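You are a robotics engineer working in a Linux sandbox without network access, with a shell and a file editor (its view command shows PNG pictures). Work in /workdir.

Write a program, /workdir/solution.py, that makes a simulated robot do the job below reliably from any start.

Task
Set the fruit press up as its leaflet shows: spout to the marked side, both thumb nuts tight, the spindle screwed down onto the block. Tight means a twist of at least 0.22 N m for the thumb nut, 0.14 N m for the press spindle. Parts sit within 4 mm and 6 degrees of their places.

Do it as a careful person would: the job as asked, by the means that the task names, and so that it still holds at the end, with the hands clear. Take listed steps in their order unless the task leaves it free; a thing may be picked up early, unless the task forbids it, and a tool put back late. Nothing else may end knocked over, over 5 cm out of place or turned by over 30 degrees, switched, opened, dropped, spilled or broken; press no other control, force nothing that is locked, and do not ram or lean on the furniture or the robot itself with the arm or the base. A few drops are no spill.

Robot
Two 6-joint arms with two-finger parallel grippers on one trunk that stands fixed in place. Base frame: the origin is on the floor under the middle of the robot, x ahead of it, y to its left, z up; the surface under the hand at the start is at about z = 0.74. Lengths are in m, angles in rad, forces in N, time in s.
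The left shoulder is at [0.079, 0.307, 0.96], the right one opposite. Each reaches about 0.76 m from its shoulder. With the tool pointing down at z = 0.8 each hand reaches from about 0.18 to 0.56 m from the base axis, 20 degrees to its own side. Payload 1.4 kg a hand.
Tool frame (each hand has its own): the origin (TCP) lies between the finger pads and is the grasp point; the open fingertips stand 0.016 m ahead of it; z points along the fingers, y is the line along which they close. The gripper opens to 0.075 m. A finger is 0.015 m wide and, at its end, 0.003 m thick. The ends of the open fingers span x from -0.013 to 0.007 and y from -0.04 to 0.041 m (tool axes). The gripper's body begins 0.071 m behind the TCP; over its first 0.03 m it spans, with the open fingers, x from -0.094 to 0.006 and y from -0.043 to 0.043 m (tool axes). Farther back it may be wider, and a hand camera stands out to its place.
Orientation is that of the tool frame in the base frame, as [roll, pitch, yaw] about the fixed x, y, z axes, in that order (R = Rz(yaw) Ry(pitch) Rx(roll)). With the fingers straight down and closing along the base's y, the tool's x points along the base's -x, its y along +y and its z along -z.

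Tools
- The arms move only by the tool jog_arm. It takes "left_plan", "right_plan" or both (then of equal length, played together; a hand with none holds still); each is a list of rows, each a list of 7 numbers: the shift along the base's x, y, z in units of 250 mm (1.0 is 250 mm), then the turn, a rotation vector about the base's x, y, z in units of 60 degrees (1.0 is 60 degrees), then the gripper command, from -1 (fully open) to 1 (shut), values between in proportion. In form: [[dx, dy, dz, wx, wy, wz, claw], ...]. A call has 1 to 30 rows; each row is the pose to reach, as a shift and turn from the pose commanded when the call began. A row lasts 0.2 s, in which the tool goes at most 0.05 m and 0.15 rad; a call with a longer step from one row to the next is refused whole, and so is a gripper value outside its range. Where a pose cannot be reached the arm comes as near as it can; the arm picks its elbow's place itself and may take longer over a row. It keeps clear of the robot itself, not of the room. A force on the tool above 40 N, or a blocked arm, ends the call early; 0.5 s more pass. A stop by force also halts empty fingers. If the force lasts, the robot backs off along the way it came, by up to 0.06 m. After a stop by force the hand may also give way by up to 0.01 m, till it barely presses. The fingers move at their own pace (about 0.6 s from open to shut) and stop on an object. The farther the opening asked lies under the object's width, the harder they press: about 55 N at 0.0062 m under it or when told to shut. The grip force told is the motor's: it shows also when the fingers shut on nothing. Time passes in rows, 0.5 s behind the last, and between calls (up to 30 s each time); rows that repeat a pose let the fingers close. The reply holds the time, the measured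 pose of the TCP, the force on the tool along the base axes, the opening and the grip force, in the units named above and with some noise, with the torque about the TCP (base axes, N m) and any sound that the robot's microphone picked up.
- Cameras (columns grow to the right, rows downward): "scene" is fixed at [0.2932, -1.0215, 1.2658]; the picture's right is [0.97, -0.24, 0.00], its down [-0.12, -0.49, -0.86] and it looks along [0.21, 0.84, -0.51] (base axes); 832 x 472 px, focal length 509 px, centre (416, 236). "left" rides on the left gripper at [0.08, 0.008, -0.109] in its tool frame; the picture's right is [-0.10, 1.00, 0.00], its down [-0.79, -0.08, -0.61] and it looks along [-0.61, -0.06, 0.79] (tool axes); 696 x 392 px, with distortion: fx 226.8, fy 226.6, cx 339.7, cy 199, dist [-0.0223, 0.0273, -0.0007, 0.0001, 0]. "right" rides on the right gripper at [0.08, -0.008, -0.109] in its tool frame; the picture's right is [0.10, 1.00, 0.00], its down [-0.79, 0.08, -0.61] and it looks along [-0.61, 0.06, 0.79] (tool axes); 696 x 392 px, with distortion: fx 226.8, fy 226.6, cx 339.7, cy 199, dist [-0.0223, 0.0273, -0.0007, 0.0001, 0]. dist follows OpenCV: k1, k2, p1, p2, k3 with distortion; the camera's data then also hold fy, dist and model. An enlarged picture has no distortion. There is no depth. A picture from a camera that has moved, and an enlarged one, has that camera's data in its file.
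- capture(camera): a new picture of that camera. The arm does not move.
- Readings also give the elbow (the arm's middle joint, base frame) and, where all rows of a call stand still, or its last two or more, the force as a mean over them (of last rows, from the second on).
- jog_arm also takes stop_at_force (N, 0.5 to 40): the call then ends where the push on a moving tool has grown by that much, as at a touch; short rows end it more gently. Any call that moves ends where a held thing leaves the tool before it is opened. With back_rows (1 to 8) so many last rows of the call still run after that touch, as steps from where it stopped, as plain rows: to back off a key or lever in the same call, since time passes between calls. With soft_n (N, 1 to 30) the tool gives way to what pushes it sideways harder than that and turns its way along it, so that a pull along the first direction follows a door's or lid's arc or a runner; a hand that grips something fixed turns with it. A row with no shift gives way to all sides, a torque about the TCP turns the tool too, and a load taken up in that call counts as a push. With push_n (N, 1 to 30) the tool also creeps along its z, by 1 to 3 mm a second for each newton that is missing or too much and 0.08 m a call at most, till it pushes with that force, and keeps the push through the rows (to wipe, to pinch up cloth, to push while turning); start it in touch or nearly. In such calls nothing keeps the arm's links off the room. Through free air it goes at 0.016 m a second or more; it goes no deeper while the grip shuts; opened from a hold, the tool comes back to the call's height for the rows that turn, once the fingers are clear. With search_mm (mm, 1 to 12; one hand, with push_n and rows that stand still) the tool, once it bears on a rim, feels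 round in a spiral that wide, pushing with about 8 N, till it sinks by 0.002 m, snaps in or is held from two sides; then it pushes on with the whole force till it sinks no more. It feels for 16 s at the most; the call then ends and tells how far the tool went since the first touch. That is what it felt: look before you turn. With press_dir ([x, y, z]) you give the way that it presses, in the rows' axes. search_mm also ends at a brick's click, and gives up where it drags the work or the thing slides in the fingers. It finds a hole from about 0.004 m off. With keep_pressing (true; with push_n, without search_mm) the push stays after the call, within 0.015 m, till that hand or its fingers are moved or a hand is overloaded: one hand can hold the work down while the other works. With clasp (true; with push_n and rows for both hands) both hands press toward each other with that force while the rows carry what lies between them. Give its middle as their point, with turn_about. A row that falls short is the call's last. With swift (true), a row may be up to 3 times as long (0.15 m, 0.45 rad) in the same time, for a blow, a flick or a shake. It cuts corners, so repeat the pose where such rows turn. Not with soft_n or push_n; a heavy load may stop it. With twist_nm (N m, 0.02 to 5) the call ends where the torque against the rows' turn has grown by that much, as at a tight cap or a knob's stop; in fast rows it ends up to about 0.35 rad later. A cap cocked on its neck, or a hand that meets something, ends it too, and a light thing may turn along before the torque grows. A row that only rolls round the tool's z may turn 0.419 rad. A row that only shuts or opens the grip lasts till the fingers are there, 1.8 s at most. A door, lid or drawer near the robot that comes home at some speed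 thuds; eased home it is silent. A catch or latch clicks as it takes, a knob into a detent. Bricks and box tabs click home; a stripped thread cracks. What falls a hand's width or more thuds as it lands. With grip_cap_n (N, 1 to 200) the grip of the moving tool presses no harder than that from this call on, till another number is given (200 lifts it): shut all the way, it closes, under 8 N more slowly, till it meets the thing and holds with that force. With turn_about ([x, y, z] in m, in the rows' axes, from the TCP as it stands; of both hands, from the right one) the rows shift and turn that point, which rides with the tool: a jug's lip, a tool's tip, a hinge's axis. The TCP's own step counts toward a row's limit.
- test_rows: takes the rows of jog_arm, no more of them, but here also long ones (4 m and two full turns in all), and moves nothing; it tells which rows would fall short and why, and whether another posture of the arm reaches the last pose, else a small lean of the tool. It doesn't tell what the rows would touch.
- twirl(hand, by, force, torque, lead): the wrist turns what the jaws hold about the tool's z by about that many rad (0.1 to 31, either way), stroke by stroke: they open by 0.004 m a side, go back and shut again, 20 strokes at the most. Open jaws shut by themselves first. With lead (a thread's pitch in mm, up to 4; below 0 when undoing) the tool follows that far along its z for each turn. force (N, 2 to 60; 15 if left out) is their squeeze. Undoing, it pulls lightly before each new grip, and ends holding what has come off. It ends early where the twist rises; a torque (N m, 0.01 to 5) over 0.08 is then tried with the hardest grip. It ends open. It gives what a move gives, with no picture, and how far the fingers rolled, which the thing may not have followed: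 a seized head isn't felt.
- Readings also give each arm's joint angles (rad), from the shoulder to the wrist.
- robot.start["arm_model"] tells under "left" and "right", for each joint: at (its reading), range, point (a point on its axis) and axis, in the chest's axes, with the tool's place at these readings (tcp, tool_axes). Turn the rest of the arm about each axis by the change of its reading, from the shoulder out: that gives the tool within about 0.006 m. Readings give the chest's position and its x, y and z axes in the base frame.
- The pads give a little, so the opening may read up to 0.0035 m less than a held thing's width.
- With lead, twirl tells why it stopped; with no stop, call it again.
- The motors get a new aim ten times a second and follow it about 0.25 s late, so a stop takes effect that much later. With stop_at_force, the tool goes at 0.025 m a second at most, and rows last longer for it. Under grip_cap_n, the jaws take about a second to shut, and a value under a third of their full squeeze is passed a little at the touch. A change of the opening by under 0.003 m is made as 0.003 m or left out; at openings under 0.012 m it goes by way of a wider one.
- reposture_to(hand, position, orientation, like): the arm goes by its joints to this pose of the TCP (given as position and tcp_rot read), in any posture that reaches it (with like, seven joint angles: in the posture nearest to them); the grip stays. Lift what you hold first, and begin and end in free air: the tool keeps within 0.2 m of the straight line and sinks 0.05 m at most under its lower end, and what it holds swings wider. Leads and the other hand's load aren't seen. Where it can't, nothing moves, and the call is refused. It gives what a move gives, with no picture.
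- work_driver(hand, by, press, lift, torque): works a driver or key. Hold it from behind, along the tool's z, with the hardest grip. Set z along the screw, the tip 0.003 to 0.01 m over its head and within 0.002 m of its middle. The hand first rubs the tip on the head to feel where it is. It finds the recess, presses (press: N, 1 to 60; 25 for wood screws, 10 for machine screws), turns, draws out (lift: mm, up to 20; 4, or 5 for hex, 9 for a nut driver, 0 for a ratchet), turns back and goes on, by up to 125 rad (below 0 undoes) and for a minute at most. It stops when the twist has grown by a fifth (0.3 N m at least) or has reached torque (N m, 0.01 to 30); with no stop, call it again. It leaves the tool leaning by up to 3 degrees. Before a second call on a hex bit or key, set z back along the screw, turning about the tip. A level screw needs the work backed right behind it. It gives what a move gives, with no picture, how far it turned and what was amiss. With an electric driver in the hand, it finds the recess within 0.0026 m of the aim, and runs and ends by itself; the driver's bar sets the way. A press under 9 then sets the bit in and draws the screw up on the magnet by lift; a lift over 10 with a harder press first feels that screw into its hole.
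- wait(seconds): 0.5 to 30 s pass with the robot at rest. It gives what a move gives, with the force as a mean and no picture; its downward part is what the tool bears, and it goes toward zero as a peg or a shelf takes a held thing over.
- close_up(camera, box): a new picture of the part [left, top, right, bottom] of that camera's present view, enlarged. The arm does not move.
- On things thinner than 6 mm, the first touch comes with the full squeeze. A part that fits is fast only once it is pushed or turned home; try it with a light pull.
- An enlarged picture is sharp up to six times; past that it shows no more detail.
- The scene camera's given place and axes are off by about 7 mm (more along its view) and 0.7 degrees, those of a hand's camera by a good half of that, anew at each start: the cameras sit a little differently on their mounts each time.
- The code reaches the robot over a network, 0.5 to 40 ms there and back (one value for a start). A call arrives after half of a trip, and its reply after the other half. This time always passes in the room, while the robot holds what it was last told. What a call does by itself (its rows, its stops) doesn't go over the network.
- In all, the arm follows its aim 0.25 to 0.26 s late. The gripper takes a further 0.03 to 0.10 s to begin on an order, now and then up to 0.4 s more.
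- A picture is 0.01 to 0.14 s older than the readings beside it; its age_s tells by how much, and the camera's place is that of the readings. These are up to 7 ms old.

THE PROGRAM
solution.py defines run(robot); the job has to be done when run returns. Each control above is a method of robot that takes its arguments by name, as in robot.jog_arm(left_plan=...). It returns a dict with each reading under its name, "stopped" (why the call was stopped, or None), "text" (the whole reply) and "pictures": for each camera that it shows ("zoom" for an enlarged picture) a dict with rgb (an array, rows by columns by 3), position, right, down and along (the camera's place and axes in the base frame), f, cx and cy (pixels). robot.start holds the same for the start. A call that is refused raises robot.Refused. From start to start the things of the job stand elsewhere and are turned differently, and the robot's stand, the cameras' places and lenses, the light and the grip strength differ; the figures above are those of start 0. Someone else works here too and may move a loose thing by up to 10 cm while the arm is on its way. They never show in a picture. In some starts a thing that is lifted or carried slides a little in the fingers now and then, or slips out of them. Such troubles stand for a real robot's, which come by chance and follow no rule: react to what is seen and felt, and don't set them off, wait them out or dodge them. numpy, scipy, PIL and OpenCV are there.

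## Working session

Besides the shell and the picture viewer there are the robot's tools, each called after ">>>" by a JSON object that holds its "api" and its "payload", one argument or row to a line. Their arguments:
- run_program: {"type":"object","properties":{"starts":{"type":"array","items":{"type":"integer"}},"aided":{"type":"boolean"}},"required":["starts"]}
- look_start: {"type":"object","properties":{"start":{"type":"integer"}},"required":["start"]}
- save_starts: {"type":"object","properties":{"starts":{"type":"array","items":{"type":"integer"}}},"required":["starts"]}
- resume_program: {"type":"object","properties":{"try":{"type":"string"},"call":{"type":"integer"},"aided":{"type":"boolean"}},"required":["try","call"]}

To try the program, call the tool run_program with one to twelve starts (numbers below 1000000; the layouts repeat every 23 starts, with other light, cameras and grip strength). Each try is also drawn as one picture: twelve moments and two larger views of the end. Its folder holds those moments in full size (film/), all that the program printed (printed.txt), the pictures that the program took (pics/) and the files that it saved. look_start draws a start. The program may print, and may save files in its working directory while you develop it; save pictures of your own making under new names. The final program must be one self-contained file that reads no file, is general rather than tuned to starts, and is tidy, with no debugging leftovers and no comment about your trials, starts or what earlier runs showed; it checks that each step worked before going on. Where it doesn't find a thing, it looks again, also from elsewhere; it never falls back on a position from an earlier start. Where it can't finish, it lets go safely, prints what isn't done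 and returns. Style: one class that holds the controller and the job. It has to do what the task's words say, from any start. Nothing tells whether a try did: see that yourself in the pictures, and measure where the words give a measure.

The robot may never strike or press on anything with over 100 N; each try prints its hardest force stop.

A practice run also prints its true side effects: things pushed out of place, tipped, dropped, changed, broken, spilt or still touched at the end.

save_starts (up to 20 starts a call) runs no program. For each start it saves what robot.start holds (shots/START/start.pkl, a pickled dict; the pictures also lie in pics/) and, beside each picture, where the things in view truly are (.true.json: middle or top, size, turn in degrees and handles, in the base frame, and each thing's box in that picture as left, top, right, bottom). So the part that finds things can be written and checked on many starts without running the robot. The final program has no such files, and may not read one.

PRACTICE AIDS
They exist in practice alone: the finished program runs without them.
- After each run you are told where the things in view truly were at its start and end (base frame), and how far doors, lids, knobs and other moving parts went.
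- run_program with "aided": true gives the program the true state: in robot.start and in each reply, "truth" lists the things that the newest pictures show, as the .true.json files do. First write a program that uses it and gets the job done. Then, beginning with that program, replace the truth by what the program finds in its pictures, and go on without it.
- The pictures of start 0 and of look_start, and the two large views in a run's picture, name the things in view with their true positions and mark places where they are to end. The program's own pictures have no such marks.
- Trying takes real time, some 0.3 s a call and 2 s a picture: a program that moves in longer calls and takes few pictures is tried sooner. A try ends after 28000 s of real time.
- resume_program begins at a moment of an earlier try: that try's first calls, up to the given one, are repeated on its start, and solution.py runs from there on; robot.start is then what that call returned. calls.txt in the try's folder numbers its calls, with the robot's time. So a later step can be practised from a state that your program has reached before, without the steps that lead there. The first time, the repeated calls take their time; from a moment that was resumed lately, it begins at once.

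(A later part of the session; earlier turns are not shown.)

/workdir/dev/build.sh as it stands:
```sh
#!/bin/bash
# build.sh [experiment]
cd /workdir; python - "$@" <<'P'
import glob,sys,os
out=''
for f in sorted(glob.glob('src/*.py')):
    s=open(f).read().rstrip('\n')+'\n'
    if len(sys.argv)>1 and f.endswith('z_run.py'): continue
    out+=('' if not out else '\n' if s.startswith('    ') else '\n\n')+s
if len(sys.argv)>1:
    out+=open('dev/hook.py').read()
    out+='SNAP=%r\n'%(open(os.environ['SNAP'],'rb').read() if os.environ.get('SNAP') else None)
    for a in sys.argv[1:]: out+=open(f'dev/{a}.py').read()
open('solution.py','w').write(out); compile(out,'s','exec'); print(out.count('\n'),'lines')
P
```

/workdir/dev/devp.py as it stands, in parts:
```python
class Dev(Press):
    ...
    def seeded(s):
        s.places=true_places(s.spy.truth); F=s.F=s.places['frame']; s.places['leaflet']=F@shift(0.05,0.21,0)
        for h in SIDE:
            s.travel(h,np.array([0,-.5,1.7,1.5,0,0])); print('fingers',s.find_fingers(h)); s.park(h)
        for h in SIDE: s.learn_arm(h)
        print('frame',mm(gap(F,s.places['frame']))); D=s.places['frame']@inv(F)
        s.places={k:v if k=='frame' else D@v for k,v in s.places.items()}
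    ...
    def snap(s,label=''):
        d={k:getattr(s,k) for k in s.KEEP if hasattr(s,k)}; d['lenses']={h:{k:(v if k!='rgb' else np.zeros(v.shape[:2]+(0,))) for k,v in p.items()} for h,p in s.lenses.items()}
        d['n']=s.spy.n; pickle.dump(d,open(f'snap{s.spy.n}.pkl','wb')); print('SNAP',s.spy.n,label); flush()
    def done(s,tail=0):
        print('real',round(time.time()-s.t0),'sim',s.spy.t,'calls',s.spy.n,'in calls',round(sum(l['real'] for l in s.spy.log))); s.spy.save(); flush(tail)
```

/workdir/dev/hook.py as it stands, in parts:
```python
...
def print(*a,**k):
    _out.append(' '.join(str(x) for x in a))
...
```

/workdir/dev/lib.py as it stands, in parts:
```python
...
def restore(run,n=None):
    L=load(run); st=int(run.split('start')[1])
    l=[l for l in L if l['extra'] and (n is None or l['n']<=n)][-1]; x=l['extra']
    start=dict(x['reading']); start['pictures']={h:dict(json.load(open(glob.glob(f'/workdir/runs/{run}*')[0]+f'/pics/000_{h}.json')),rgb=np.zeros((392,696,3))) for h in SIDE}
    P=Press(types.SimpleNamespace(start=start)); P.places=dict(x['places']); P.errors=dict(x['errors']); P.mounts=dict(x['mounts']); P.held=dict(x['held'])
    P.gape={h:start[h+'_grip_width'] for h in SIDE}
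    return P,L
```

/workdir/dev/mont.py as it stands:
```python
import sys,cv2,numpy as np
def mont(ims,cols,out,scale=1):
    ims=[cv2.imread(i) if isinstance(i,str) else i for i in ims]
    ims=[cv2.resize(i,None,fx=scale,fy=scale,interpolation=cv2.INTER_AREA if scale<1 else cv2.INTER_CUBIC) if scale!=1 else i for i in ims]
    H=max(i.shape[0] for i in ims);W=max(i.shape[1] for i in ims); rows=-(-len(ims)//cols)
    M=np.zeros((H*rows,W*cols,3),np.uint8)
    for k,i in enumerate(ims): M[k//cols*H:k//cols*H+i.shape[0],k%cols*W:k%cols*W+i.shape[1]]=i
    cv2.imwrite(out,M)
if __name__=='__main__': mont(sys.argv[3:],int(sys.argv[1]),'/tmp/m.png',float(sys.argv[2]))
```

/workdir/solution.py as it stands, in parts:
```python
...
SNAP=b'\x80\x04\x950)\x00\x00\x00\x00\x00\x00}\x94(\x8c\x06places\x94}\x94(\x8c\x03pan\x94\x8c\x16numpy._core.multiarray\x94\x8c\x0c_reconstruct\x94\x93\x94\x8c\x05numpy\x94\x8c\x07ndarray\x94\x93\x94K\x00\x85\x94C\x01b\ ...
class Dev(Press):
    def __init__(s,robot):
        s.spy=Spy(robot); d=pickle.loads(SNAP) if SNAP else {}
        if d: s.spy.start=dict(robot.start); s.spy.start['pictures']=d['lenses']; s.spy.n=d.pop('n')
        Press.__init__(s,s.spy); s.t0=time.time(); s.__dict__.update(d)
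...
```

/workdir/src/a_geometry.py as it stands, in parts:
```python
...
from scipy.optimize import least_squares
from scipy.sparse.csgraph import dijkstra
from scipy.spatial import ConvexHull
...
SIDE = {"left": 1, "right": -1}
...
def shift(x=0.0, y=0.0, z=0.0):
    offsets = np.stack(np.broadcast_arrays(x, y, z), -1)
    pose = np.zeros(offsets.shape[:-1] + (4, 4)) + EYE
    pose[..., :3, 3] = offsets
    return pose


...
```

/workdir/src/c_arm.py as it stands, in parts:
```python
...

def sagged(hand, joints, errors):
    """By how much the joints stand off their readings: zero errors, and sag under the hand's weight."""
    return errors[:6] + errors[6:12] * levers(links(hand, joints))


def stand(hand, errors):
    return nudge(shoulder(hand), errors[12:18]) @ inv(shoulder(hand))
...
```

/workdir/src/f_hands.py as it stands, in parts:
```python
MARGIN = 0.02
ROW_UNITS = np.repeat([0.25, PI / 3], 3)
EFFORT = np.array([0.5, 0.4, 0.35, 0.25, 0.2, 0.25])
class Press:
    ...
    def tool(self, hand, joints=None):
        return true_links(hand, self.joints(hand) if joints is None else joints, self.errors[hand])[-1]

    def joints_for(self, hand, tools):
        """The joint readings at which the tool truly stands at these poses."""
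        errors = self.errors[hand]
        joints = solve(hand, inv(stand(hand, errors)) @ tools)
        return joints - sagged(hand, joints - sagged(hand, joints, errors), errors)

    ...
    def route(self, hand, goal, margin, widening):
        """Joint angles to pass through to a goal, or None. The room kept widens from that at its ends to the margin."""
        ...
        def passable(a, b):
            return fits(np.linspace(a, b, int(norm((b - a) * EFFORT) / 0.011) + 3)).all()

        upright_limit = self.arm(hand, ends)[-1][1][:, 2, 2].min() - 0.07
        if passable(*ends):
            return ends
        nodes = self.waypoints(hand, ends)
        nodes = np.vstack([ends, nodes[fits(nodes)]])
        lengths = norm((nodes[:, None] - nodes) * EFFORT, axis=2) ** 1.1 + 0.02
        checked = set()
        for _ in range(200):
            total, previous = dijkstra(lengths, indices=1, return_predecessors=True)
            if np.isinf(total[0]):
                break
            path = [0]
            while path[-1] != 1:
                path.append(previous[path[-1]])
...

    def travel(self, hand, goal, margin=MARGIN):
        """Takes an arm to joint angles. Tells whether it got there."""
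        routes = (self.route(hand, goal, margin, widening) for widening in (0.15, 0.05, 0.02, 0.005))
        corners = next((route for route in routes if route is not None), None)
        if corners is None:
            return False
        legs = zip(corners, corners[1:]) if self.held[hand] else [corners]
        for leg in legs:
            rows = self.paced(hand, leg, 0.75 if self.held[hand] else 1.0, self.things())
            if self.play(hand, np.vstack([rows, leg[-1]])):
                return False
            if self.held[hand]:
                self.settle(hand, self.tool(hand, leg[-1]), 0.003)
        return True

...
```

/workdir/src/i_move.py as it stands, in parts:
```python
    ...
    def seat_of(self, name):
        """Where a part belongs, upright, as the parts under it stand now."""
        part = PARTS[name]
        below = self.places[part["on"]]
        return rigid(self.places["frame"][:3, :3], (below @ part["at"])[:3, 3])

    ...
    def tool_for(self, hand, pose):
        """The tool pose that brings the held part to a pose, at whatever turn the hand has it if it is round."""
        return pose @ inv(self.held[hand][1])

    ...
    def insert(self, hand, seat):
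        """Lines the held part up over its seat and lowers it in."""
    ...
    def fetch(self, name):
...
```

```bash
cd /workdir && python - <<'P'
s=open('src/f_hands.py').read()
a=s.index("        lengths = norm((nodes[:, None] - nodes)"); b=s.index("    def travel")
s=s[:a]+'''        lengths = norm((nodes[:, None] - nodes) * EFFORT, axis=2) + 0.002
        near = lengths <= np.sort(lengths, axis=1)[:, [min(14, len(nodes) - 1)]]
        near[:2] = True
        path = lazy_path(lengths * (near | near.T), lambda a, b: passable(nodes[a], nodes[b]))
        if path is None:
            return None
        corners = [0]
        while corners[-1] != 1:
            later = path[path.index(corners[-1]) + 1:]
            corners.append(next((b for b in later[:0:-1] if passable(nodes[corners[-1]], nodes[b])), later[0]))
        return nodes[corners]

'''+s[b:]
s=s.replace("        near[:2] = True\n","")
s=s.replace('''MARGIN = 0.02
''','''MARGIN = 0.02
''')
open('src/f_hands.py','w').write(s)
s=open('src/c_arm.py').read()
s+='''

def lazy_path(lengths, passable):
    """The shortest way from node 0 to node 1 whose edges are all passable, or None."""
    checked = set()
    while True:
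        total, previous = dijkstra(csr_matrix(lengths), indices=1, return_predecessors=True)
        if np.isinf(total[0]):
            return None
        path = [0]
        while path[-1] != 1:
            path.append(previous[path[-1]])
        fresh = [edge for edge in zip(path, path[1:]) if edge not in checked]
        barred = [edge for edge in fresh if not passable(*edge)]
        if not barred:
            return path
        checked.update(fresh)
        for a, b in barred:
            lengths[a, b] = lengths[b, a] = 0
'''
s=s.replace("\n\n\n\n\ndef sagged","\n\n\ndef sagged")
open('src/c_arm.py','w').write(s)
s=open('src/a_geometry.py').read()
s=s.replace("from scipy.sparse.csgraph","from scipy.sparse import csr_matrix\nfrom scipy.sparse.csgraph")
open('src/a_geometry.py','w').write(s)
P
cd /workdir/dev; python - <<'P'
from lib import *
P,L=restore('009_start2')
h='left'; seat=P.seat_of('pan')
ab=P.joints_for(h,P.tool_for(h,shift(z=.027)@seat)); t=time.time()
for w in (.15,.05,.02,.005):
    r=P.route(h,ab,.02,w); print(w,None if r is None else P.tool(h,r)[:,:3,3],time.time()-t)
P
```

```text
0.15 [[ 0.432   0.1888  0.7926]
 [ 0.3955  0.1888  0.8088]
 [ 0.3319  0.0588  0.8326]
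 [ 0.371  -0.0407  0.8451]
 [ 0.4442 -0.0408  0.8126]] 0.45470118522644043
0.05 [[ 0.432   0.1888  0.7926]
 [ 0.3834  0.0502  0.8745]
 [ 0.371  -0.0407  0.8451]
 [ 0.4442 -0.0408  0.8126]] 0.8983945846557617
0.02 [[ 0.432   0.1888  0.7926]
 [ 0.3522  0.0609  0.8343]
 [ 0.3528 -0.0407  0.8532]
 [ 0.4442 -0.0408  0.8126]] 1.2874629497528076
0.005 [[ 0.432   0.1888  0.7926]
 [ 0.3381  0.0411  0.8589]
 [ 0.4076 -0.0407  0.8289]
 [ 0.4442 -0.0408  0.8126]] 1.6596200466156006
```

```bash
cd /workdir && (head -3 runs/010_start2/calls.txt; tail -2 runs/010_start2/calls.txt); SNAP=runs/010_start2/snap63.pkl dev/build.sh devp e5; cat > dev/e5.py <<'P'
def run(robot):
    p=Dev(robot)
    try:
        if not SNAP: p.seeded(); p.snap('seeded')
        for h in SIDE:
            if p.held[h]: n=p.held[h][0]; print(p.insert(h,p.seat_of(n))); p.snap(n)
        for n in ('pan','basket','plate','block','beam','nut 1'):
            if norm((p.places[n]-p.seat_of(n))[:3,3])>.012: p.fetch(n); p.snap(n)
    except Exception: print(traceback.format_exc()); p.snap('error')
    finally: p.done()
P
SNAP=runs/010_start2/snap63.pkl dev/build.sh devp e5
```

```text
1 2.4 s jog_arm
2 2.4 s close_up
3 4.4 s jog_arm
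62 103.8 s jog_arm
63 103.8 s close_up
1233 lines
1235 lines
```

>>> {"api": "resume_program", "payload": {
  "try": "010_start2",
  "call": 63,
  "aided": true
}}

```text
start 2: the program ran to its end; ended at 495 s after 504 calls; force stops 0; side effects: none; picture: runs/011_start2/film.png
truly, at the start (base frame, m): juice pan middle [0.582, 0.252, 0.751], turned 44.0 degrees; slatted press basket middle [0.541, -0.216, 0.782], turned 11.0 degrees; pressing plate middle [0.505, 0.474, 0.754], turned -31.0 degrees; packing block middle [0.344, 0.115, 0.756], turned 156.0 degrees; cross beam middle [0.309, -0.531, 0.751], turned -163.0 degrees; thumb nut middle [0.362, -0.27, 0.793], turned -83.0 degrees; thumb nut middle [0.368, -0.319, 0.793], turned -83.0 degrees; press spindle middle [0.493, -0.414, 0.748], turned 34.0 degrees; spindle rest middle [0.369, -0.324, 0.761], turned -83.0 degrees; press frame middle [0.495, 0.0, 0.833], turned -90.0 degrees
truly, at the end (base frame, m): juice pan middle [0.48, 0.0, 0.777], turned -90.0 degrees; slatted press basket middle [0.496, 0.001, 0.812], turned -5.0 degrees; pressing plate middle [0.497, 0.0, 0.846], turned -89.0 degrees; packing block middle [0.497, 0.0, 0.86], turned 136.0 degrees; cross beam middle [0.494, -0.001, 0.907], turned -90.0 degrees; thumb nut middle [0.495, 0.088, 0.937], turned -60.0 degrees; thumb nut middle [0.368, -0.319, 0.793], turned -83.0 degrees; press spindle middle [0.493, -0.414, 0.748], turned 34.0 degrees; press frame middle [0.495, 0.0, 0.833], turned -90.0 degrees; spindle rest middle [0.369, -0.324, 0.761], turned -83.0 degrees; press leaflet middle [0.858, -0.017, 0.873], turned -102.0 degrees
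```

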